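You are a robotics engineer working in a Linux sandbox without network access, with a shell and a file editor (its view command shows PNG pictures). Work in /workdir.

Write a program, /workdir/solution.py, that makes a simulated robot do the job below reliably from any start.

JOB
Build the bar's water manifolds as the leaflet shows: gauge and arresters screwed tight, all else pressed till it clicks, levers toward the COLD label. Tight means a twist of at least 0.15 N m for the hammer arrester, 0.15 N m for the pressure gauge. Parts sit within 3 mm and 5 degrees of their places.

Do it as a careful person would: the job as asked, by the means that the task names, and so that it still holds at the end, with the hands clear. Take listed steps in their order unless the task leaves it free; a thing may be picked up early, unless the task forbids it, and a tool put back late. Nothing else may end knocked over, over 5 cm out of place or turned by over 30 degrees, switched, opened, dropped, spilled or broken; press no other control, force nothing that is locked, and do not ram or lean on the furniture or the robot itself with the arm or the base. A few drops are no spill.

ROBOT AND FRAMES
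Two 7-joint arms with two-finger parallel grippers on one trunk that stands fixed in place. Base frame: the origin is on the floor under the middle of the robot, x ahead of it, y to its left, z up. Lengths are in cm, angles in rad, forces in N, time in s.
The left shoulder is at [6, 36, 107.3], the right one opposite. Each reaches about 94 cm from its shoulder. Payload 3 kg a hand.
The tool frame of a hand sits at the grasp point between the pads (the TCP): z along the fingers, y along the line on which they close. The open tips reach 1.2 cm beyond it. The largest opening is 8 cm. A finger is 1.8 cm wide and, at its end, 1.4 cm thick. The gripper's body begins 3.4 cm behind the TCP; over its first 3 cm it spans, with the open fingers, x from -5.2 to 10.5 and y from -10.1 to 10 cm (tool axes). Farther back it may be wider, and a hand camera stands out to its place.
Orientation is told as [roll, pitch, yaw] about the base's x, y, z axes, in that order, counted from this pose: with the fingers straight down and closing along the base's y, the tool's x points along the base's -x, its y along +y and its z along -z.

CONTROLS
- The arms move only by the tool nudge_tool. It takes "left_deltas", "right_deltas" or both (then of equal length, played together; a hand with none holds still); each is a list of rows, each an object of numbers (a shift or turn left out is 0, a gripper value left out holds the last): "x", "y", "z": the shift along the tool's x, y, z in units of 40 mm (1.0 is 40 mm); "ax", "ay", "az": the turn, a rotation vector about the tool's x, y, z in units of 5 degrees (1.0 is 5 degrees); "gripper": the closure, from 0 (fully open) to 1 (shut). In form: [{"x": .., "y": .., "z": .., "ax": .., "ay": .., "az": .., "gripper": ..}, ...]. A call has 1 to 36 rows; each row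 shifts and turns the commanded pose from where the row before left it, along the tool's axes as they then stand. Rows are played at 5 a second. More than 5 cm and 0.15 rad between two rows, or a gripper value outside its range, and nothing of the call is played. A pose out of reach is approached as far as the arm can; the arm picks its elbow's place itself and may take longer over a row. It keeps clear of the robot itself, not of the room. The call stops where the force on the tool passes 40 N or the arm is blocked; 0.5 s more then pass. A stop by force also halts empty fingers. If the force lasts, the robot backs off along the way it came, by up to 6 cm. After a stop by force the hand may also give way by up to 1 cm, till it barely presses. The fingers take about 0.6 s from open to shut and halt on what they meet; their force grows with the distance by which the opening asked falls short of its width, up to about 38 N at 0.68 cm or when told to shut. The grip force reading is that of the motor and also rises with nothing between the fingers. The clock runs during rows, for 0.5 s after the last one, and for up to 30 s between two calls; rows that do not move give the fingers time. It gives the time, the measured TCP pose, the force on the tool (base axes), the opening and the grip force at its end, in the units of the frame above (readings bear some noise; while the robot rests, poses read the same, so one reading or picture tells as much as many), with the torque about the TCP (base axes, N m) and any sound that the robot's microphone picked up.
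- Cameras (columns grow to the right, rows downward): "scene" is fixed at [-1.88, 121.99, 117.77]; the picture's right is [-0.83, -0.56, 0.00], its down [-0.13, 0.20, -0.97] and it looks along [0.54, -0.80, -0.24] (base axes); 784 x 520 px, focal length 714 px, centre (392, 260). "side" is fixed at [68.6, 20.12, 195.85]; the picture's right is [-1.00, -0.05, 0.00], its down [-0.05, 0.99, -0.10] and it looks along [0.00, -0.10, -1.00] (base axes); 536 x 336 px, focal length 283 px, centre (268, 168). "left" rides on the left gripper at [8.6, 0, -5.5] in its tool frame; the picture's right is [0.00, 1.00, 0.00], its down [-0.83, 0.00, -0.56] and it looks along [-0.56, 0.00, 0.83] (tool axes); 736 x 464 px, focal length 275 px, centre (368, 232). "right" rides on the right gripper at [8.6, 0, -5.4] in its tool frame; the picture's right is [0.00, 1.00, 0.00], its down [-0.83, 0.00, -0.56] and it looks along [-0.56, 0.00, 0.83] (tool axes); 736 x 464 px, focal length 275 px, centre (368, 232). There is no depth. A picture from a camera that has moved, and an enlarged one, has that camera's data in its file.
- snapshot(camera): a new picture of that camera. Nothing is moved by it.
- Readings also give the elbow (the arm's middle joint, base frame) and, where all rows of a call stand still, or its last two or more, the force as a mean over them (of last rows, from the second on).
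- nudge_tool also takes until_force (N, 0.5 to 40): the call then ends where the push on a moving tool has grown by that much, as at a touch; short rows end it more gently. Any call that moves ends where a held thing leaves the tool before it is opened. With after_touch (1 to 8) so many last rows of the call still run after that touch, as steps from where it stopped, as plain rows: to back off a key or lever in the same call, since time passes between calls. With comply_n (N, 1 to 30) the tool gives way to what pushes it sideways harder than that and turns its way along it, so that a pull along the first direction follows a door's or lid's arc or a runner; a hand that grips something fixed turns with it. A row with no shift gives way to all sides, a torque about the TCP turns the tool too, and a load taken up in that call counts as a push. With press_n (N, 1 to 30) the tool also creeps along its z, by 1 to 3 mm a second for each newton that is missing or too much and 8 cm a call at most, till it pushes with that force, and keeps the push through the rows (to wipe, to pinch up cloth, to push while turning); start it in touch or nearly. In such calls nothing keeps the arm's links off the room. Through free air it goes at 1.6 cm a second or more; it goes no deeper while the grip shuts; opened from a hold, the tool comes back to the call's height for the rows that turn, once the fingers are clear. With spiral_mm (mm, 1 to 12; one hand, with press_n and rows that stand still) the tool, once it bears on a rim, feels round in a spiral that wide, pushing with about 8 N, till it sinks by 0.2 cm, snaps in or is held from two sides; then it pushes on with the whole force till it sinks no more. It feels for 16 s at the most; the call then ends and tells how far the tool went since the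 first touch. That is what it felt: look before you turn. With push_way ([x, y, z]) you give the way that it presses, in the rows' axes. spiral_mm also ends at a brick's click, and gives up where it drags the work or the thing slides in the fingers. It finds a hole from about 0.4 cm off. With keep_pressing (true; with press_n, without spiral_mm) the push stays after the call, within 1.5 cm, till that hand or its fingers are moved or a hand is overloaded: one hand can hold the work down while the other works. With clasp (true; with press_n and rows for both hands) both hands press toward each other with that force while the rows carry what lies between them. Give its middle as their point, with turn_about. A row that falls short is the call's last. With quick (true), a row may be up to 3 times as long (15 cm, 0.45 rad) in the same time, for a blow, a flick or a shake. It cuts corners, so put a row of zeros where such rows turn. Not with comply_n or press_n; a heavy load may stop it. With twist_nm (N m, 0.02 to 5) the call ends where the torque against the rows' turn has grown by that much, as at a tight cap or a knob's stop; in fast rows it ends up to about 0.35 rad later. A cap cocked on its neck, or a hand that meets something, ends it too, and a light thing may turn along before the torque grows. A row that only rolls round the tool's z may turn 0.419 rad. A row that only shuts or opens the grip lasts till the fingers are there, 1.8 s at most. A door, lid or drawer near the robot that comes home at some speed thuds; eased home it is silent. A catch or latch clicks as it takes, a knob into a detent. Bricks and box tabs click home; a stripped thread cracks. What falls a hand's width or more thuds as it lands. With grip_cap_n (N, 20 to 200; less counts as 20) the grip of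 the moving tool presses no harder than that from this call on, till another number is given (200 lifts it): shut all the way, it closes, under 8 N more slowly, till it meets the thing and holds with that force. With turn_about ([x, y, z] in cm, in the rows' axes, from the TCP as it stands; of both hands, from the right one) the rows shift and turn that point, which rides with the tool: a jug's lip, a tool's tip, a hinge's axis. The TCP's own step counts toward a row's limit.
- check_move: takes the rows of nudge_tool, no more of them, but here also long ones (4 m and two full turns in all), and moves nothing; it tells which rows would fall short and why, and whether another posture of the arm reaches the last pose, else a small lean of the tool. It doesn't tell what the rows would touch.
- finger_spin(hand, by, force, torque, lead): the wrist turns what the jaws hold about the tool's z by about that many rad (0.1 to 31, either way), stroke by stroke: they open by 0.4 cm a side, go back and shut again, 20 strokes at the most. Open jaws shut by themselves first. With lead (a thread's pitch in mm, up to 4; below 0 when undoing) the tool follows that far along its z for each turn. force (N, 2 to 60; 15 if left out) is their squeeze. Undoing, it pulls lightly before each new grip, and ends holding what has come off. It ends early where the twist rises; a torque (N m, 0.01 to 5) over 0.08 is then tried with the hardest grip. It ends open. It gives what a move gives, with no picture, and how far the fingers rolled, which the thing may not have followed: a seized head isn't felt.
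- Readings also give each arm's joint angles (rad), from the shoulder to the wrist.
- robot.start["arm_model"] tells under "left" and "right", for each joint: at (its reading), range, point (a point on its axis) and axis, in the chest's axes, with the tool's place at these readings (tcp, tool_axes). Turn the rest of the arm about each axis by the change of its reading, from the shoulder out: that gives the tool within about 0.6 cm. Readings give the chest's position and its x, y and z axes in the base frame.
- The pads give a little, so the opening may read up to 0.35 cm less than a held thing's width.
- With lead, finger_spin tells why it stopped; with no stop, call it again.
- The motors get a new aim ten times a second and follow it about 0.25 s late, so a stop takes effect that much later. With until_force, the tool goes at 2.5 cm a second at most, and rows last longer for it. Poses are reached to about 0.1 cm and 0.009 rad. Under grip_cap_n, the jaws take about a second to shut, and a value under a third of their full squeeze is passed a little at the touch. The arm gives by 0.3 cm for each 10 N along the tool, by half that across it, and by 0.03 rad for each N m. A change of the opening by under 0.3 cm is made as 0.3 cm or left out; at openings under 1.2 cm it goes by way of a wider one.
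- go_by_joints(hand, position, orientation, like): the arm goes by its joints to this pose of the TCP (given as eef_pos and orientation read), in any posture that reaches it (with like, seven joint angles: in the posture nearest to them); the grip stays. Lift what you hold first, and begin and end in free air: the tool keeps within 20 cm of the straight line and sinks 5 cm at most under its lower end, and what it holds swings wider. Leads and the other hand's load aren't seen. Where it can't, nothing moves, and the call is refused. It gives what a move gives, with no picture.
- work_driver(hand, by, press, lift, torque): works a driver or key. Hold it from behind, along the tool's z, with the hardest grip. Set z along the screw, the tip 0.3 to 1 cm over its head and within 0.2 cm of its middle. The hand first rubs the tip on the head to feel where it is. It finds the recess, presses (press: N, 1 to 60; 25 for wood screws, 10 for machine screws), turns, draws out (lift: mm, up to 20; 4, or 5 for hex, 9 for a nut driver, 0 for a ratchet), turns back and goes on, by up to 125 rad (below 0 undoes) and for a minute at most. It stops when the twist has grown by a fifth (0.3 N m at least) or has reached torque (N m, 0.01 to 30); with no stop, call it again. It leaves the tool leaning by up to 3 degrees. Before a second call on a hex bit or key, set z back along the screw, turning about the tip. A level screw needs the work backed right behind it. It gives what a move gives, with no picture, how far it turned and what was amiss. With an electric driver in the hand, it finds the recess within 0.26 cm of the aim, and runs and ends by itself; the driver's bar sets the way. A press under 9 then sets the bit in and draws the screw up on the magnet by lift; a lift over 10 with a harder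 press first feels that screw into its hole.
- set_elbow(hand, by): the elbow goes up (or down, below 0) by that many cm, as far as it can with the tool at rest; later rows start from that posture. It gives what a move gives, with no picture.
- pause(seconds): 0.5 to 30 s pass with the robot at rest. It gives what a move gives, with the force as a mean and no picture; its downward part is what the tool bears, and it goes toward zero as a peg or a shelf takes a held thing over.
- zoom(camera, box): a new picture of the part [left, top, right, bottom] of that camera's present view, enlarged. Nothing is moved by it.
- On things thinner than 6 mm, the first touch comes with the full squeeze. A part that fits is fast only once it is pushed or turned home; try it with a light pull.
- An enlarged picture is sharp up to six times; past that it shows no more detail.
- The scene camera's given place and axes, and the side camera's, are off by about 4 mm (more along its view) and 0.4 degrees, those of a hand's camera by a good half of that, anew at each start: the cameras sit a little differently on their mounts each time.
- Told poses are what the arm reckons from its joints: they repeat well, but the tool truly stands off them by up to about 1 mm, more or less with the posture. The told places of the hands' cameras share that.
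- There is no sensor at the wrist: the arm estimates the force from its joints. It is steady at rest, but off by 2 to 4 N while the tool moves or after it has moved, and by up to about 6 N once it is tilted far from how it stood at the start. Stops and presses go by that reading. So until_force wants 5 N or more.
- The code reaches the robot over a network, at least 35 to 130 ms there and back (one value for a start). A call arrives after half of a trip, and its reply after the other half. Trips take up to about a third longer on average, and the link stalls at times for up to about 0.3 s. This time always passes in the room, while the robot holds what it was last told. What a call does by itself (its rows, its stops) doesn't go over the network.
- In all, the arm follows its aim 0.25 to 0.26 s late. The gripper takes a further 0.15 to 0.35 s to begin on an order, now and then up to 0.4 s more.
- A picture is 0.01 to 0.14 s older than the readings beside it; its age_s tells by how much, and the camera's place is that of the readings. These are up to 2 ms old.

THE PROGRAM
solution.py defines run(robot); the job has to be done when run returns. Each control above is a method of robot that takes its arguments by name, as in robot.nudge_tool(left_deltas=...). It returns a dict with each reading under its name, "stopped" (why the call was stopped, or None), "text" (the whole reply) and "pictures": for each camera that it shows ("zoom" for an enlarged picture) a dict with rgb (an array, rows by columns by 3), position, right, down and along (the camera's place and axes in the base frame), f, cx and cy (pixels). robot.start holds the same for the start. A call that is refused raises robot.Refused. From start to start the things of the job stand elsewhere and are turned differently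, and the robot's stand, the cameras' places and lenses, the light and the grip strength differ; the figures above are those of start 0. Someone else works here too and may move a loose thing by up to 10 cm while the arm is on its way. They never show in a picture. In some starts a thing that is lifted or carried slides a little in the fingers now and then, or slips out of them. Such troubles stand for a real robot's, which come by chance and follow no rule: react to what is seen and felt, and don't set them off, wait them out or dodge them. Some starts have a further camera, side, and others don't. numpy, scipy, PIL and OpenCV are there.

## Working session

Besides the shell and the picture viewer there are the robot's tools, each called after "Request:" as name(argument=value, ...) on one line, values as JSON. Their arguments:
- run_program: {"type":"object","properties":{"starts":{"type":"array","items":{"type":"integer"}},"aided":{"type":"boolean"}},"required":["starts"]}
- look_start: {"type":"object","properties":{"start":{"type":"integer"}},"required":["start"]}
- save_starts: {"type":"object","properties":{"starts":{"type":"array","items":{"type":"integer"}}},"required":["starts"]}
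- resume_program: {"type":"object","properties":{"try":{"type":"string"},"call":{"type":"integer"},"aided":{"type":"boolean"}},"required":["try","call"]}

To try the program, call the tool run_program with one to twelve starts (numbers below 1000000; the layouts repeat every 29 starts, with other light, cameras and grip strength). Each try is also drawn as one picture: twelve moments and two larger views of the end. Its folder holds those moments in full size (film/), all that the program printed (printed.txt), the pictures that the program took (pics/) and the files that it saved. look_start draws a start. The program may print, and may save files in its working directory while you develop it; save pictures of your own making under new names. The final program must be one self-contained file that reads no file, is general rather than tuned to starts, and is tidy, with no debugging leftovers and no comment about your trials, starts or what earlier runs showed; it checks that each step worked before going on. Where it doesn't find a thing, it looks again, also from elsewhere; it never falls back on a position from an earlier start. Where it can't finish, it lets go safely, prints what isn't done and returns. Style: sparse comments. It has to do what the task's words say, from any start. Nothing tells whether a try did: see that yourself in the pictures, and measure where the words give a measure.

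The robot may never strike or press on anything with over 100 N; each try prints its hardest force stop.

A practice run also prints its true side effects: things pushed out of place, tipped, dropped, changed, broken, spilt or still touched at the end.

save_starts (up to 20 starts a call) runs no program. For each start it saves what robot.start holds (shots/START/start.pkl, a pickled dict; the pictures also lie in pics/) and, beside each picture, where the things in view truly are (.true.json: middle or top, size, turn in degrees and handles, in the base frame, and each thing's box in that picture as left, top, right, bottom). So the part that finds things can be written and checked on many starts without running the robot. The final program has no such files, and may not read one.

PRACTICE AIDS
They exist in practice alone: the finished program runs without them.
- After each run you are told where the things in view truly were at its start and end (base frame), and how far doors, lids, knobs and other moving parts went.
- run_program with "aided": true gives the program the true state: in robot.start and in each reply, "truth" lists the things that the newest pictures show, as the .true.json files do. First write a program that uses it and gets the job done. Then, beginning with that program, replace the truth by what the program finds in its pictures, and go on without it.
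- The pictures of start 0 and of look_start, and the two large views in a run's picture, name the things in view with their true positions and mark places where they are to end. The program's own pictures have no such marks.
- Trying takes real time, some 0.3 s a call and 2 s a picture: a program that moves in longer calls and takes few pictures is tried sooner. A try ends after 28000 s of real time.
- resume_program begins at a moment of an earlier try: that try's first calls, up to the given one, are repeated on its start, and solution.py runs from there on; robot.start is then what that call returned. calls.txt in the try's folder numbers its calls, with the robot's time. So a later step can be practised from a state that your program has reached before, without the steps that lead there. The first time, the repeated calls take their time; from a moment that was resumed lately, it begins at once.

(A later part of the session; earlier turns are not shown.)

```bash
cd /workdir; cat src/g_plan.py
```

```text
Grip = namedtuple("Grip", "tool width cost fits skew slack", defaults=(False, 0, 1.5))
Move = namedtuple("Move", "hand part grasp held grip goal cost")
LEANS = (0, 12, 24, 36, 42, 48, 54, 60, 66, 72, 90, 105, 120, 132)
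SPINS = np.arange(24) * 15 * DEG
DOWNWARD = pose(R=DOWN)
EXTRA_MOVE = 1.0


def hull_points(solids, pitch):
    points = np.vstack([scan(solids, np.eye(4), pitch, [X, -X, Y, -Y, Z])[0]] + [s.v for s in solids])
    return points[np.unique(np.round(points / pitch * 1.5), axis=0, return_index=True)[1]]


FINGER = hull_points([box((-0.9, 0, -0.7), (0.9, 1.45, 1.2), HIDDEN), box((-1.1, 0.4, -3.4), (1.1, 2.6, -2.4), HIDDEN),
                      box((-1, 0.3, -2.4), (1, 2.0, -1.3), HIDDEN)], 0.7)
BODY = hull_points([block([(3, 10.2, -11), (2.6, 10.2, -6), (1.9, 10.2, -3.4)], HIDDEN),
                    box((-5.25, -1.6, -8.1), (-3.1, 1.6, -4.4), HIDDEN), box((-2, -11, -16), (2, 11, -11), HIDDEN),
                    lathe([(4.6, -17), (4.6, -11)], HIDDEN, sides=12), box((3, -0.8, -10), (8, 0.8, -7), HIDDEN),
                    block([(0.95, 1.3, -1.35), (0.95, 1.3, 1.35)], HIDDEN, pose((9.35, 0, -6.63)) @ turn(Y * 56 * DEG))],
                   1.3)


def finger_points(openings):
    one = FINGER + np.reshape(openings, (-1, 1, 1)) / 2 * Y
    return np.concatenate([one, one * (1, -1, 1)], 1)


def opening(grip):
    return min(8, grip.width / np.cos(grip.skew) + 2.6 * abs(np.tan(grip.skew)) + grip.slack)


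def clear_of(kind, G, width):
    """Whether the hand at G touches the part nowhere but between its pads."""
    points = apply(G, np.vstack([*finger_points([width + 0.25, width + 1.5]), BODY]))
    return not any((points @ s.n.T < s.d + 0.08).all(1).any() for s in SOLIDS[kind])


def grasps(at, spins, leans, height, lying):
    """Tool poses on a round handle along z; lying is how high its axis is when it lies on the bench."""
    for spin, lean, side in product(spins, [a * DEG for a in leans], (1, -1)):
        if lean or side > 0:
            c, s = np.cos(lean), np.sin(lean)
            ahead = max(1.2 * c + 0.9 * s, 1.0)
            off = max(0, 1.2 * s + 0.9 * abs(c) + 0.22 - lying) * (lean > 20 * DEG)
            yield at @ turn(Z * spin) @ pose((side * off, 0, height(ahead))) @ turn(Y * side * lean) @ DOWNWARD, lean


def pinch(rest, handle, yaw, roll, pitch, width):
    """The tool, open to that width, as low over a handle of a lying part as the bench allows."""
    R = rot(Z * yaw) @ rot(X * roll) @ rot(Y * pitch) @ DOWN
    up, handle = rot(Z * yaw) @ rot(X * roll) @ Z, apply(rest, handle)
    low = apply(pose(handle, R), finger_points([width])[0])[:, 2].min()
    return inv(rest) @ pose(handle + up * (0.2 - low) / up[2], R)


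def valve_grips():
    for end in np.eye(4), turn(Y * np.pi):
        for spin in -14 * DEG, 14 * DEG:
            for G, _ in grasps(end, (spin, spin + np.pi), LEANS[2:], lambda ahead: 1.85 + ahead, 1.25):
                if G[1, 2] > 0:
                    yield Grip(G, 2.45, 0.3)
        for spin, back in product(np.arange(-2, 3) * 15 * DEG, (0, 1)):
            for G, lean in grasps(end, [spin + np.pi * (back - 0.5)], LEANS[:4], lambda _: 2.35, 9):
                yield Grip(G, 2.45, spin ** 2 + lean, not lean and not back and end[2, 2] > 0)
    for rest, side, pitch in product(RESTS["valve"][1:3], (1, -1), range(-50, 51, 10)):
        yield Grip(pinch(rest, (0, 0, 0), side * np.pi / 2, 0, pitch * DEG, 7.6), 6.1, 0.6)


def manifold_grips(kind, middle, clamps):
    for x in OUTLETS:
        cost, close = ((x - middle) / 4) ** 2, abs(x - middle) < 3.5
        for G, lean in grasps(pose(X * x), (np.pi / 2, -np.pi / 2), LEANS, lambda ahead: 4.15 + ahead, 1.8):
            for out, back in (0, 0), (0.4, 0), (0.8, 0), (0.4, 0.5), (0.8, 0.5):
                moved = shifted(G, (0, -back * np.sign(G[1, 2]), out))
                if clear_of(kind, moved, 1.57):
                    yield Grip(moved, 1.57, cost + out + 2 * back, close and lean < 0.5)
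                    break
        for G, lean in grasps(pose(X * x), [s for s in SPINS[::2] if abs(np.cos(s)) > 0.1], LEANS[:3], lambda _: 5.4, 9):
            yield Grip(G, 1.57, cost + 0.4, close and lean < 0.5)
    for x, width in [(x, 3.85) for x in clamps] + [(x, 2.84) for x in (-2.75, 2.75) if x not in clamps]:
        at = pose((x, 0, 2.15 if width < 3 else 1.92)) @ ALONG_X @ turn(Z * np.pi / 2)
        for G, _ in grasps(at, (0, np.pi), range(54, 127, 12), lambda _: 0, 1.8):
            yield Grip(G, width, ((x - middle) / 5) ** 2 + 0.3)


def round_grips(kind, width, lying, top, lower, most):
    for G, lean in grasps(np.eye(4), [0], LEANS, lambda _: top, lying):
        yield Grip(G, width, lean * (lean <= most), lean <= most)
    for height, diameter in lower:
        for G, _ in grasps(np.eye(4), [0], LEANS[5:], lambda _: height, lying):
            if clear_of(kind, G, diameter + 0.3):
                yield Grip(G, diameter, 0.3)


@lru_cache
def far_grips(family):
    """Less sure grips on a lying part: narrow, rolled, or skew, so that the closing fingers swing the part."""
    heights, width = {"arrester": ((0.8, 2, 3.3, 4.1, 4.9, 6, 7.2), 2.52), "valve": ((-2.9, 2.9), 2.45),
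                      "stub": ((0.6, 2, 3.3, 4.6, 6), 1.56)}.get(family, ((), 0))
    ways = [(0, 0, 1.5), (0, 0, 0.6), (8, 0, 1.5), (8, 0, 0.6), (15, 0, 1.5)]
    ways += [(0, 20, 1.2), (8, 20, 1.2), (0, 35, 1.2), (0, 45, 1.2), (0, 52, 1.2)] * (family != "valve")
    found, pitches = [], {s * a for a in (0, 10, 20, 30, 36, 40, 44, 48, 54) for s in (1, -1)}
    for z, pitch, (roll, skew, slack), rest in product(heights, pitches, ways, RESTS.get(family, [])[1:3]):
        overhang = (1.8 + width * np.sin(skew * DEG)) / np.cos(skew * DEG) / 2 - 0.3
        for r, s, yaw in set(product((roll, -roll), (skew, -skew), (0, np.pi))):
            if not skew or overhang < z < 8.2 - overhang:
                grip = Grip(None, width, 2.5 + roll / 6 + skew / 12 - slack, False, s * DEG, slack)
                found.append(grip._replace(tool=pinch(rest, Z * z, yaw, r * DEG, pitch * DEG, opening(grip))))
    return found


GRIPS = {"cold manifold": list(manifold_grips("cold manifold", 0, (-8.8, 8.8))),
         "hot manifold": list(manifold_grips("hot manifold", 3.3, (-2.75, 8.8))),
         "valve": list(valve_grips()),
         "stub": list(round_grips("hot stub", 1.82, 0.82, 7.6, [(4.2, 1.56), (1.6, 1.56)], 0.25)),
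         "arrester": list(round_grips("arrester", 2.52, 1.28, 6.6, [(4.6, 2.52), (2.8, 2.52)], 0)),
         "gauge": list(round_grips("gauge", 4.5, 2.3, 2.9, [(-0.15, 2.4)], 0))}
GRIPS["board"] = [g._replace(tool=SEATS[row + " manifold"][0] @ g.tool) for row in ROWS
                  for g in GRIPS["cold manifold"] if g.fits]


class Ground:
    """The heights of what stands on the bench, each widened by a choice of margins (cm)."""
    LO, SHAPE, CELL = np.array([10.0, -90.0]), (460, 740), 0.25

    def __init__(self, things):
        top, self.maps = np.full(self.SHAPE, BENCH, np.float32), {}
        for thing in things:
            points = apply(thing.T, thing.cloud)
            np.maximum.at(top.reshape(-1), self.index(points), points[:, 2].astype(np.float32))
        for k in range(1, 35):
            top = cv2.dilate(top, cv2.getStructuringElement(cv2.MORPH_RECT if k % 2 else cv2.MORPH_CROSS, (3, 3)))
            if k * self.CELL in (0.25, 0.75, 1.5, 2.5, 3.5, 6.5, 8.5):
                self.maps[k * self.CELL] = top

    @classmethod
    def index(cls, points):
        cells = ((points[..., :2] - cls.LO) / cls.CELL).astype(np.int32)
        return np.clip(cells[..., 0], 0, cls.SHAPE[0] - 1) * cls.SHAPE[1] + np.clip(cells[..., 1], 0, cls.SHAPE[1] - 1)

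    def room(self, points, margin):
        return (points[..., 2] - self.maps[margin].reshape(-1)[self.index(points)]).min(-1)

    def arm_room(self, balls):
        return np.minimum(self.room(balls, 3.5) - 6, self.room(balls, 6.5) - 3)


def rate(hand, tools, openings, ground, bare):
    """The cost of each tool pose: inf where it is out of reach or meets something (the fingers: something on bare)."""
    cost = np.full(len(tools), np.inf)
    i = np.flatnonzero(np.linalg.norm(tools[:, :3, 3] - 20.7 * tools[:, :3, 2] - hand.shoulder, axis=1) < 81)
    tips = apply_each(tools[i], finger_points(np.broadcast_to(openings, len(tools))[i]))
    fits = bare.room(tips, 0.25) > 0.1
    i, tight = i[fits], bare.room(tips[fits], 0.75) < 0
    body = apply_each(tools[i], BODY)
    fits = ground.room(body, 0.75) > 0.45
    i, tight = i[fits], 0.6 * tight[fits] + 0.4 * np.clip(1.5 - ground.room(body[fits], 1.5), 0, 2)
    for part in np.array_split(np.arange(len(i)), len(i) // 300 + 1):
        strain, _, balls = postures(tools[i[part]], hand.shoulder, hand.side)
        room = ground.arm_room(balls)
        crowded = 0.3 * np.clip(6 - ground.room(balls, 8.5), 0, 3) + 4 * np.maximum(0, 0.6 - room)
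        cost[i[part]] = np.where(room > 0, strain + tight[part] + crowded, np.inf)
    return cost + 0.8 * (1 - tools[:, 2, 2] ** 2) + 6 * np.maximum(0, 0.62 + tools[:, 2, 2])


def variants(part):
    """The poses that a part may be taken to have; a lying round part is turned as in its rest first."""
    T, axis = part.T, part.T[:3, 2]
    if part.family not in ROUND:
        return [T]
    if abs(axis[2]) > 0.8:
        return [T @ turn(Z * spin) for spin in SPINS]
    level = pose(T[:3, 3], np.c_[np.cross(unit(np.cross(Z, axis)), axis), unit(np.cross(Z, axis)), axis])
    return [level, level @ turn(Z * np.pi)]


def grips(part):
    return GRIPS.get(part.kind) or GRIPS[part.family]


def sensible(tools):
    return (tools[..., 2, 2] < -0.3) & (np.abs(tools[..., 2, 1]) < 0.3)


def holds(part, hands, things):
    """The ways to take hold of the part, as moves without a goal, cheapest first."""
    bare, ground, found = Ground(things), Ground(things + [part]), []
    for poses, some in (variants(part), grips(part)), (variants(part)[:1], far_grips(part.family)):
        options = [Move(None, part, nudged(T @ g.tool, np.r_[0, 0, 0, Z * g.skew]), inv(g.tool), g, None, g.cost)
                   for T, g in product(poses, some) if sensible(T @ g.tool)]
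        for hand in hands if options else ():
            costs = rate(hand, np.array([m.grasp for m in options]), [opening(m.grip) for m in options], ground, bare)
            found += [m._replace(hand=hand, cost=m.cost + c) for m, c in zip(options, costs) if c < np.inf]
        if any(m.cost < 2.5 for m in found) or abs(part.T[2, 2]) > 0.8:
            break
    return sorted(found, key=lambda m: m.cost)


def moves(options, goals, costs, ground):
    """The best move to each of the goals that has one, cheapest first."""
    goals, costs = np.reshape(goals, (-1, 4, 4)), np.ravel(costs)
    best, tried, worked = [None] * len(goals), set(), []
    for option in options:
        tools, key = goals @ inv(option.held), (option.hand, id(option.grip))
        i = np.flatnonzero(sensible(tools) & (costs < np.inf))
        if len(i) and key not in tried and worked.count(option.hand) < 6:
            tried.add(key)
            total = rate(option.hand, tools[i], option.grip.width + option.grip.slack, ground, ground)
            total += option.cost + costs[i]
            total += 0.15 * np.arccos(np.clip(tools[i, :3, 0] @ option.grasp[:3, 0], -1, 1))
            worked += [option.hand] * int(total.min() < np.inf)
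            for k, cost in zip(i, total):
                if cost < (best[k].cost if best[k] else np.inf):
                    best[k] = option._replace(goal=goals[k], cost=cost)
    return sorted(filter(None, best), key=lambda m: m.cost)


def spots(part, rests, ground, area, merit, count=16):
    """Poses (place by turn) in which the part can rest on free bench inside area, and their costs."""
    free = area & (ground.maps[0.25] < BENCH + 0.1)
    space = (ndimage.distance_transform_edt(free) * Ground.CELL).reshape(-1)
    cells = np.argwhere(free[::8, ::8]) * 8 * Ground.CELL + Ground.LO
    cells = np.c_[cells, np.full(len(cells), BENCH)]
    turned = [turn(Z * yaw) @ rest for rest in rests for yaw in SPINS]
    turned = [shifted(T, -part.at(T).middle() * (1, 1, 0)) for T in turned]
    room = np.array([space[Ground.index(cells[:, None] + apply(T, part.probes[::4]))].min(1) for T in turned]).T
    cost = np.where(room > 1.2, 0.05 * np.maximum(0, 6 - room) ** 2, np.inf) + merit(cells)[:, None]
    rank, chosen = cost.min(1), []
    while len(chosen) < count and rank.min() < np.inf:
        chosen.append(rank.argmin())
        rank[np.linalg.norm(cells - cells[chosen[-1]], axis=1) < 6] = np.inf
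    return np.reshape([[shifted(T, cells[i]) for T in turned] for i in chosen], (-1, len(turned), 4, 4)), cost[chosen]


def distances(hand, points):
    return np.linalg.norm(points[..., :2] - hand.shoulder[:2], axis=-1)


class Route:
    """The ways from the bench to some seats, for one part among things that stay where they are."""

    def __init__(self, part, seats, hands, things, area):
        self.part, self.hands, self.things, self.ground, self.area = part, hands, things, Ground(things), area
        self.seats = np.array([T @ turn(Z * a) for T in seats for a in (SPINS if part.family in ROUND else [0])])
        last = [(rate(hand, self.seats @ g.tool, opening(g), self.ground, self.ground).min() + g.cost, hand, g)
                for hand, g in product(hands, grips(part)) if g.fits]
        self.last = sorted((f for f in last if f[0] < np.inf), key=lambda f: f[0])

    def places(self, options, rests, count):
        def merit(cells):
            reach = [np.min([np.maximum(0, np.abs(distances(h, cells) - 60) - 10) for h in hands], 0)
                     for hands in ({m.hand for m in options} or self.hands, {f[1] for f in self.last[:6]} or self.hands)]
            come, go = (np.linalg.norm(cells - p, axis=1) for p in (self.part.middle(), self.seats[:, :3, 3].mean(0)))
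            return 0.1 * sum(reach) + 0.01 * (come + go) + 0.1 * np.maximum(0, 24 - go)

        return spots(self.part, rests, self.ground, self.area, merit, count if options else 0)

    def onward(self, goals, ways):
        """For each goal, the cost of going on from there by the best of these (cost, hand, grip)."""
        best = np.full(goals.shape[:-2], np.inf)
        for cost, hand, grip in ways:
            tools = goals @ grip.tool
            i = sensible(tools)
            best[i] = np.minimum(best[i], cost + rate(hand, tools[i], opening(grip), self.ground, self.ground))
        return best

    def direct(self, options):
        fitting = {(hand, id(grip)) for _, hand, grip in self.last}
        options = [m for m in options if (m.hand, id(m.grip)) in fitting]
        return moves(options, self.seats, np.zeros(len(self.seats)), self.ground)[:1]

    def upright(self, options, count=16):
        """The best move that stands the part where it can be taken to a seat."""
        goals, costs = self.places(options, RESTS[self.part.family][:1], count)
        onward = self.onward(goals, [f for hand in self.hands for f in [f for f in self.last if f[1] is hand][:5]])
        if self.part.family in ROUND:
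            onward = onward.min(1, keepdims=True)
        return moves(options, goals, costs + onward + EXTRA_MOVE, self.ground)[:1]

    def lying(self, options):
        """The best move that lays the part where it can be stood up."""
        rests = RESTS[self.part.family][1:3]
        goals, costs = self.places(options, rests, 10)
        raising = [g for g in grips(self.part) if g.cost < 0.7 and -0.7 < g.tool[2, 2] < -0.45]
        if self.part.family in ROUND:
            raising += [g._replace(tool=turn(Z * np.pi) @ g.tool) for g in raising]
        onward = self.onward(goals, [(g.cost, hand, g) for hand, g in product(self.hands, raising)])
        for move in moves(options, goals, costs + onward, self.ground)[:4]:
            for then in self.upright(holds(self.part.at(move.goal), self.hands, self.things), 8):
                return [move._replace(cost=move.cost + then.cost)]
        return []

    def best(self, options):
        """The first move of the cheapest way to a seat."""
        found = []
        for way, enough in (self.direct, 4), (self.upright, 7), (self.lying, 0):
            found = sorted(found + way(options), key=lambda m: m.cost)
            if found and found[0].cost < enough:
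                break
        return found[:1]

    def roomy(self, options):
        """Moves that leave the part, resting in any way, well clear of other things; those with a way on first."""
        space = clearances(self.things)

        def merit(cells):
            reach = np.min([np.abs(distances(hand, cells) - 60) for hand in self.hands], 0)
            return 0.1 * np.maximum(0, reach - 10) + 0.4 * np.maximum(0, 14 - space[Ground.index(cells)])

        found = moves(options, *spots(self.part, RESTS[self.part.family], self.ground, self.area, merit), self.ground)
        for move in found[:80:10]:
            for then in self.best(holds(self.part.at(move.goal), self.hands, self.things)):
                return [move._replace(cost=move.cost + then.cost + EXTRA_MOVE)], found
        return [], found

    def aside(self, options):
        """The best move that leaves the part on free bench."""
        return self.upright(options) or self.lying(options) or sum(self.roomy(options), [])[:1]


def inner_area(points):
    """The convex hull of the points less a margin, as a mask like Ground's."""
    cells = ((points[:, :2] - Ground.LO) / Ground.CELL).astype(np.int32)
    hull = cv2.fillConvexPoly(np.zeros(Ground.SHAPE, np.uint8), cv2.convexHull(cells[:, ::-1].copy()), 1)
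    return ndimage.distance_transform_edt(hull) * Ground.CELL > 3


def clearances(things):
    return (ndimage.distance_transform_edt(Ground(things).maps[0.25] < BENCH + 0.1) * Ground.CELL).reshape(-1)


def berth(board, rack, hands, fixed, loose, area):
    """How the board has to be shifted for the rack's hand to reach all outlets, and for any hand all nipples."""
    shifts = np.array([(x, y, 0.0) for x in range(-26, 9, 2) for y in range(-24, 25, 2)])
    outlets, nipples = (apply(board.T, [T[:3, 3] for kind in kinds for T in SEATS[kind]]) + shifts[:, None]
                        for kinds in (("cold stub", "hot stub"), ("arrester", "gauge")))
    hand = min(hands, key=lambda h: distances(h, rack.T[:3, 3]))
    reach = np.maximum(distances(hand, outlets).max(1), np.min([distances(h, nipples) for h in hands], 0).max(1))
    length = np.linalg.norm(shifts, axis=1)
    if reach[length.argmin()] < 77.5:
        return np.zeros(3)
    plate = apply(board.T, [(x, y, 0) for x in np.linspace(-18, 18, 19) for y in np.linspace(-8.5, 8.5, 7)])
    sweep = Ground.index(plate + shifts[:, None, None] * np.linspace(0, 1, 9)[:, None, None])
    space = clearances(fixed)[sweep].min(2)
    cost = 0.5 * np.maximum(0, reach - 75) + 0.04 * length + 0.3 * np.maximum(0, 5 - space[:, -1])
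    cost += sum(0.4 * (clearances([t])[sweep].min((1, 2)) < 2.5) for t in loose)
    core = apply(board.T, list(product((-13, 13), (-4, 4), [0]))) + shifts[:, None]
    safe = area.reshape(-1)[Ground.index(core)].all(1) & (space.min(1) > np.minimum(2.5, space[:, 0] - 0.3))
    return shifts[np.where(safe & (length > 3) | (length == 0), cost, np.inf).argmin()]


def spread(T):
    """A tool pose as place, lean (a level rotation vector) and yaw."""
    axis = np.cross(-Z, T[:3, 2])
    lean = axis * np.arccos(np.clip(-T[2, 2], -1, 1)) / (np.linalg.norm(axis) + 1e-9)
    return np.r_[T[:3, 3], lean, heading(-rot(-lean) @ T[:3, 0])]


def path(hand, goal, ground, points):
    """Poses that take the tool (and these points of it) up, across above everything, and down to the goal."""
    ends = np.array([spread(hand.aim), spread(goal)])
    for end, roll in zip(ends, (hand.joints[6], postures(goal[None], hand.shoulder, hand.side)[1][0, 6])):
        natural = hand.side * roll + heading(end[:3] - hand.shoulder)
        end[6] = natural + wrap(end[6] - natural)
    change = ends[1] - ends[0]
    count = int(max(np.linalg.norm(change[:3]) / 4, np.linalg.norm(change[3:]) / 0.125)) + 2
    line = np.array([pose(v[:3], rot(v[3:6]) @ rot(Z * v[6]) @ DOWN) for v in np.linspace(*ends, count)])
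    lowest = BENCH + (10 if np.linalg.norm(change[:2]) > 5 else 3)
    for _ in range(12):
        cost, _, balls = postures(line, hand.shoulder, hand.side)
        body = apply_each(line, points)
        room = np.minimum(ground.room(body, 2.5) - 2, body[..., 2].min(1) - lowest)
        room = np.minimum(room, np.where(cost < np.inf, ground.arm_room(balls) - 1.5, 0))
        if room.min() > -0.05 and cost.max() < np.inf:
            break
        line[:, 2, 3] = np.maximum(line[:, 2, 3], (line[:, 2, 3] - room)[room < 0].max(initial=0))
        out = (line[:, :3, 3] - hand.shoulder) * (1, 1, 0)
        out = unit(out) * np.sign(np.linalg.norm(out, axis=1) - 58)[:, None]
        line[:, :3, 3] -= out * ndimage.maximum_filter1d((cost == np.inf) * (room.min() > -0.05), 3)[:, None]
    rises, sinks = (abs(a[2, 3] - b[2, 3]) > 0.5 for a, b in ((hand.aim, line[0]), (goal, line[-1])))
    return [line[0]] * 2 * int(rises) + list(line[1:]) + [line[-1], goal] * int(sinks) + [goal]
```

```bash
cd /workdir; cat src/f_robot.py src/h_rig.py
```

```text
class Trouble(Exception):
    """A step went wrong and can be tried again."""


class Stuck(Trouble):
    """As things seem to stand, no step can be tried."""


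def tool(p, yaw=0.0, pitch=0.0, roll=0.0):
    return pose(p, rot(Z * yaw) @ rot(Y * pitch) @ rot(X * roll) @ DOWN)


def steps(way, length, angle):
    """The way's poses after the first, with more put in between so that no step is too long."""
    out = []
    for A, B in zip(way, way[1:]):
        d, a = gap(A, B)
        n = int(max(1, np.ceil(d / length), np.ceil(a / angle)))
        out += [between(A, B, (i + 1) / n) for i in range(n)]
    return out


class Hand:
    def __init__(self, robot, name):
        self.robot, self.name, self.side = robot, name, 1 if name == "left" else -1
        self.shoulder = np.add(robot.start["arm_model"][name]["point"][0], robot.start["chest position"])
        self.mount, self.heard, self.load, self.held, self.girth = np.eye(4), "", None, np.eye(4), 0
        self.read(robot.start)
        self.aim, self.camera = self.pose, inv(self.pose) @ View(robot.start["pictures"][name]).told
        self.parking = tool((36, 66 * self.side, 108))

    def read(self, reply):
        def get(key):
            return np.array(reply[f"{self.name}_{key}"], float)

        self.pose = pose(get("eef_pos"), Rotation.from_euler("xyz", get("orientation")).as_matrix() @ DOWN)
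        self.force, self.torque, self.joints = get("force"), get("torque"), get("joint angles")
        self.width, self.stopped, self.text = float(get("width")), reply["stopped"], reply["text"]
        self.heard += str(reply.get("heard", ""))

    def call(self, control, **arguments):
        self.read(getattr(self.robot, control)(hand=self.name, **arguments))
        self.aim = self.pose

    def play(self, rows, **options):
        self.read(self.robot.nudge_tool(**{self.name + "_deltas": rows}, **options))

    def follow(self, way, length=4.5, angle=0.14, width=None, **options):
        """Moves the tool through the poses; tells whether it got through without a stop."""
        poses = [self.aim] + steps([self.aim, *way], length, angle)
        rows = []
        for A, B in zip(poses, poses[1:]):
            D = inv(A) @ B
            values = np.r_[D[:3, 3] / 4, rotvec(D[:3, :3]) / (5 * DEG)]
            rows.append(dict(zip(("x", "y", "z", "ax", "ay", "az"), values.tolist())))
        if width is not None:
            rows[0]["gripper"] = 1 - width / 8
        for i in range(0, len(rows), 36):
            self.play(rows[i:i + 36], **options)
            self.aim = poses[min(i + 36, len(rows))]
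            d, a = gap(self.aim, self.pose)
            self.aim = between(self.aim, self.pose, 1 if self.stopped or d > 0.4 or a > 0.03 else 0.5)
            if self.stopped:
                return False
        return True

    def hold_still(self, rows, **options):
        self.play([{"x": 0.0}] * rows, **options)
        self.aim = self.pose

    def grip(self, width):
        self.play([{"gripper": 1 - width / 8}])
        self.aim = self.pose

    def rise(self, height, length=1.5):
        return self.follow([shifted(self.aim, Z * height)], length)

    def view(self):
        view = View(self.robot.snapshot(camera=self.name)["pictures"][self.name], self.mount)
        self.aim = self.pose = view.told @ inv(self.camera)
        view.hiders = [(finger_solids(self.width), self.pose)]
        return view
SURVEY = (62, 40, 0, 15), (55, 14, 0, 20), (80, 16, -180, 30), (82, 46, -180, 30)
BENCH_BOX = (38, -72), (108, 82)
STOCK = ("gauge", 1), ("arrester", 2), ("cold valve", 3), ("hot valve", 3)
# These look the same the other way round, but fit only one way.
FLIPS = {"cold valve": turn(Y * np.pi), "hot valve": turn(Y * np.pi), "cold manifold": turn(Z * np.pi)}
SURE = 0.7


def rests_of(thing, heights=(0,)):
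    rests = RESTS[thing.family][:2 if thing.family == "valve" else 3]
    return [pose(Z * (BENCH + height)) @ rest for height in heights for rest in rests]


def near(A, B, distance, angle):
    return np.all(np.less(gap(A, B), (distance, angle * DEG)))


def aligned(thing, T):
    """Of the poses in which the thing looks the same, the one nearest to T."""
    if thing.family in ROUND:
        R = thing.T[:3, :3].T @ T[:3, :3]
        return thing.T @ turn(Z * np.arctan2(R[1, 0] - R[0, 1], R[0, 0] + R[1, 1]))
    return min(thing.T, thing.T @ FLIPS.get(thing.kind, np.eye(4)), key=lambda other: gap(other, T)[1])


class Rig:
    """The two hands and what they have seen of the bench."""

    def __init__(self, robot):
        self.hands = [Hand(robot, name) for name in ("left", "right")]
        self.things, self.lost = [], set()

    def others(self, thing):
        return [t for t in self.things if t is not thing]

    def outline(self, hand, width):
        load = [apply(hand.held, hand.load.probes)] if hand.load else []
        return np.vstack([BODY, finger_points([width])[0], *load])

    def check_load(self, hand):
        part = hand.load
        if part and hand.width < hand.girth - 0.7:
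            self.unload(hand)
            part.T = shifted(part.T, Z * (BENCH - apply(part.T, part.cloud)[:, 2].min()))
            self.lost.add(part)
            raise Trouble(f"the {part.kind} slipped out of the {hand.name} hand")

    def unload(self, hand):
        hand.load.T = hand.pose @ hand.held
        self.things.append(hand.load)
        hand.load = None

    def travel(self, hand, goal):
        for other in self.hands:
            if other is not hand and not near(other.pose, other.parking, 5, 180):
                self.move(other, other.parking)
        self.move(hand, goal)

    def unwind(self, hand, ground, points):
        """Brings the arm into its plain posture, high above the bench."""
        clear = tool((58, 38 * hand.side, 112))
        if hand.pose[2, 3] < 106:
            above = between(hand.aim, pose(clear[:3, 3], hand.aim[:3, :3]), 0.5)
            hand.follow(path(hand, shifted(above, Z * (110 - above[2, 3])), ground, points))
            self.check_load(hand)
        if hand.pose[2, 3] > 101:
            like = postures(clear[None], hand.shoulder, hand.side)[1][0]
            hand.call("go_by_joints", position=clear[:3, 3].tolist(), orientation=[0.0] * 3, like=like.tolist())
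            self.check_load(hand)

    def move(self, hand, goal):
        """Takes the hand to the goal, open unless it bears a load."""
        ground, points = Ground(self.things), self.outline(hand, hand.width if hand.load else 8)
        for attempt in range(3):
            if attempt == 2 or (np.abs(hand.joints[[0, 2]]).sum() > 3.3 and not hand.load and goal is not hand.parking):
                self.unwind(hand, ground, points)
            way = [goal, goal] if near(hand.aim, goal, 2.5, 12) else path(hand, goal, ground, points)
            hand.follow(way, width=None if hand.load else 8)
            self.check_load(hand)
            if near(hand.pose, goal, 0.7, 3):
                return
            if "force" in (hand.stopped or ""):
                raise Trouble(f"the {hand.name} hand met something on its way")
        raise Trouble(f"the {hand.name} hand did not get there")

    def viewpoints(self, hand, point, distance, count):
        """Up to count tool poses, well apart, from which the hand's camera looks at the point."""
        ground, tools, extra = Ground(self.things), [], []
        for yaw, pitch, farther in product(SPINS[::2], (0, 15, 30), (0, 6, 12)):
            T = tool((0, 0, 0), yaw, pitch * DEG)
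            tools.append(shifted(T, point - apply(T @ hand.camera, Z * (distance + farther))))
            extra.append(farther / 8)
        tools, chosen = np.array(tools), []
        cost = rate(hand, tools, 8, ground, ground) + extra
        cost[ground.room(apply_each(tools, self.outline(hand, 8)), 3.5) < 3] = np.inf
        while len(chosen) < count and cost.min() < 3:
            chosen.append(tools[cost.argmin()])
            cost[tools[:, :2, 0] @ unit(chosen[-1][:2, 0]) > 0.25] = np.inf
        return sorted(chosen, key=lambda T: wrap(hand.side * spread(T)[6] + 1))

    def overlook(self, hand, goals):
        views = []
        for goal in goals:
            try:
                self.travel(hand, goal)
            except Trouble as trouble:
                print(trouble)
            views.append(hand.view())
        return views

    def far_views(self, hand, aside=0):
        return self.overlook(hand, [tool((x - aside / 2, (y + aside) * hand.side, 104 + abs(aside) / 3),
                                         yaw * hand.side * DEG, pitch * DEG) for x, y, yaw, pitch in SURVEY])

    def find(self, kind, count, views, least):
        """Adds that many things of the kind from the views (a list for each hand), looking again if need be."""
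        thing = Thing(kind)
        for aside in 8, -8, None:
            found = search(thing, self.evidence, self.things, rests_of(thing), count)
            if len(found) == count and found[-1][1] > least:
                self.things += [t for t, _ in found]
                return
            if aside:
                for hand, own in zip(self.hands, views):
                    own += self.far_views(hand, aside)
                self.evidence = Evidence(views[0] + views[1], *BENCH_BOX, 0.4)
        raise Trouble(f"did not find the {kind}")

    def survey(self):
        far = [self.far_views(hand) for hand in self.hands]
        self.evidence = Evidence(far[0] + far[1], *BENCH_BOX, 0.4)
        for kind in "leaflet", "board", "cold manifold", "hot manifold", "full rack":
            self.find(kind, 1, far, 0.45)
        self.leaflet, self.board, cold = self.things[:3]
        cold.T = min(cold.T, cold.T @ FLIPS[cold.kind], key=lambda T: T[1, 0])
        close = {hand: self.overlook(hand, self.viewpoints(hand, self.board.middle(), 24, 3)) for hand in self.hands[::-1]}
        mounts = calibrate([own + close[hand] for hand, own in zip(self.hands, far)], self.things[1:])
        for hand, mount in zip(self.hands, mounts):
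            hand.mount = mount
        self.rack = Thing("rack", self.things.pop().T)
        self.things += [self.rack] + [Thing("cold stub" if paint == BLUE else "hot stub", self.rack.T @ at)
                                      for paint, at in HOLES]
        self.evidence = Evidence(far[0] + far[1], *BENCH_BOX, 0.4)
        for kind, count in STOCK:
            self.find(kind, count, far, SURE)
        self.area = inner_area(np.vstack([self.evidence.bare_bench(), *(t.middle()[:2] for t in self.things)]))

    def locate(self, thing, views, radius):
        """Brings the thing's pose up to date from the views, or counts it as lost."""
        others = [t for t in self.others(thing) if t not in self.lost]
        best, score = (thing, 0) if thing in self.lost else settle(thing, views, others)
        found = [(best, score + 0.15)]
        if score < SURE:
            middle = thing.middle()[:2]
            span = radius + np.ptp(thing.cloud, axis=0).max() / 2
            found += search(thing, Evidence(views, middle - span, middle + span, 0.4), others, rests_of(thing))
        best, score = max(found, key=lambda f: f[1])
        angle = lever_turn(best, views, others) if thing.family == "valve" and abs(best.T[2, 2]) > 0.9 else 0
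        if angle:
            best, score = settle(best.at(best.T @ turn(Z * angle)), views, others)
        if score < SURE:
            self.lost.add(thing)
        else:
            self.lost.discard(thing)
            thing.T = aligned(best, thing.T)

    def measure(self, hand, view):
        """Finds how the load sits between the fingers."""
        def in_hand(T, x):
            return hand.pose @ nudged(np.eye(4), x) @ inv(hand.pose) @ T

        def attempt(tilt, sag, reach, sigma):
            guess = shifted(hand.pose @ turn(Y * tilt) @ hand.held, -Z * sag)
            return fit(part.solids, guess, [view], sigma, reach, scene_of(self.things), in_hand)

        part = hand.load
        T, share, count = attempt(0, 0, 0.5, (0.05, 0.03, 0.012, 0.01, 0.001 if part.kind == "arrester" else 0.005, 0.02))
        for tilt, sag in (0, 0), (-0.3, 0), (0.3, 0), (0, 1.5), (0, -1.5), (-0.6, 0), (0.6, 0):
            if share < (0.65 if abs(tilt) + abs(sag) < 0.5 else 0.5):
                slid = attempt(tilt, sag, 1.2, (0.12, 0.03, 0.12, 0.01, 0.035, 0.02))
                if slid[1] > max(share, 0.45) and slid[1] * slid[2] > 1.22 * share * count + 3:
                    T, share, count = slid
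        if share < 0.3:
            raise Trouble(f"the {part.kind} does not sit in the {hand.name} hand as it should")
        hand.held = inv(hand.pose) @ T
        if part.family == "valve" and abs(hand.held[2, 2]) > 0.95:
            angle = lever_turn(part.at(T), [view], self.things)
            if abs(angle) > 15 * DEG:
                hand.held = hand.held @ turn(Z * angle)
                raise Trouble(f"the {part.kind}'s lever is not where it should be")
        view.hiders.append((part.solids, T))

    def observe(self, hand, focus=None):
        """Takes a picture and checks the load, the thing in focus and whatever else it shows."""
        view = hand.view()
        if hand.load:
            self.measure(hand, view)
        for thing in sorted(self.things, key=lambda t: t is focus):
            if thing not in (self.leaflet, self.rack):
                likely, seen = agreement(thing, [view], self.others(thing))
                if thing is focus or (seen > 0.4 and likely < 0.3):
                    self.locate(thing, [view], 12)
        if focus in self.lost:
            raise Trouble(f"the {focus.kind} is not where it was")

    def seek(self):
        """Looks for what is lost: around its last place, then all over the bench."""
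        for thing in list(self.lost):
            views, middle = [], np.r_[thing.middle()[:2], BENCH]
            hands = sorted(self.hands, key=lambda h: distances(h, middle))
            for hand, radius in zip(hands * 2, (15, 25, 45, 90)):
                if thing in self.lost:
                    views += (self.overlook(hand, self.viewpoints(hand, middle, 28, 2)) if radius < 30
                              else self.far_views(hand))
                    self.locate(thing, views, radius)
            if thing in self.lost:
                raise Trouble(f"the {thing.kind} is nowhere to be seen")
```

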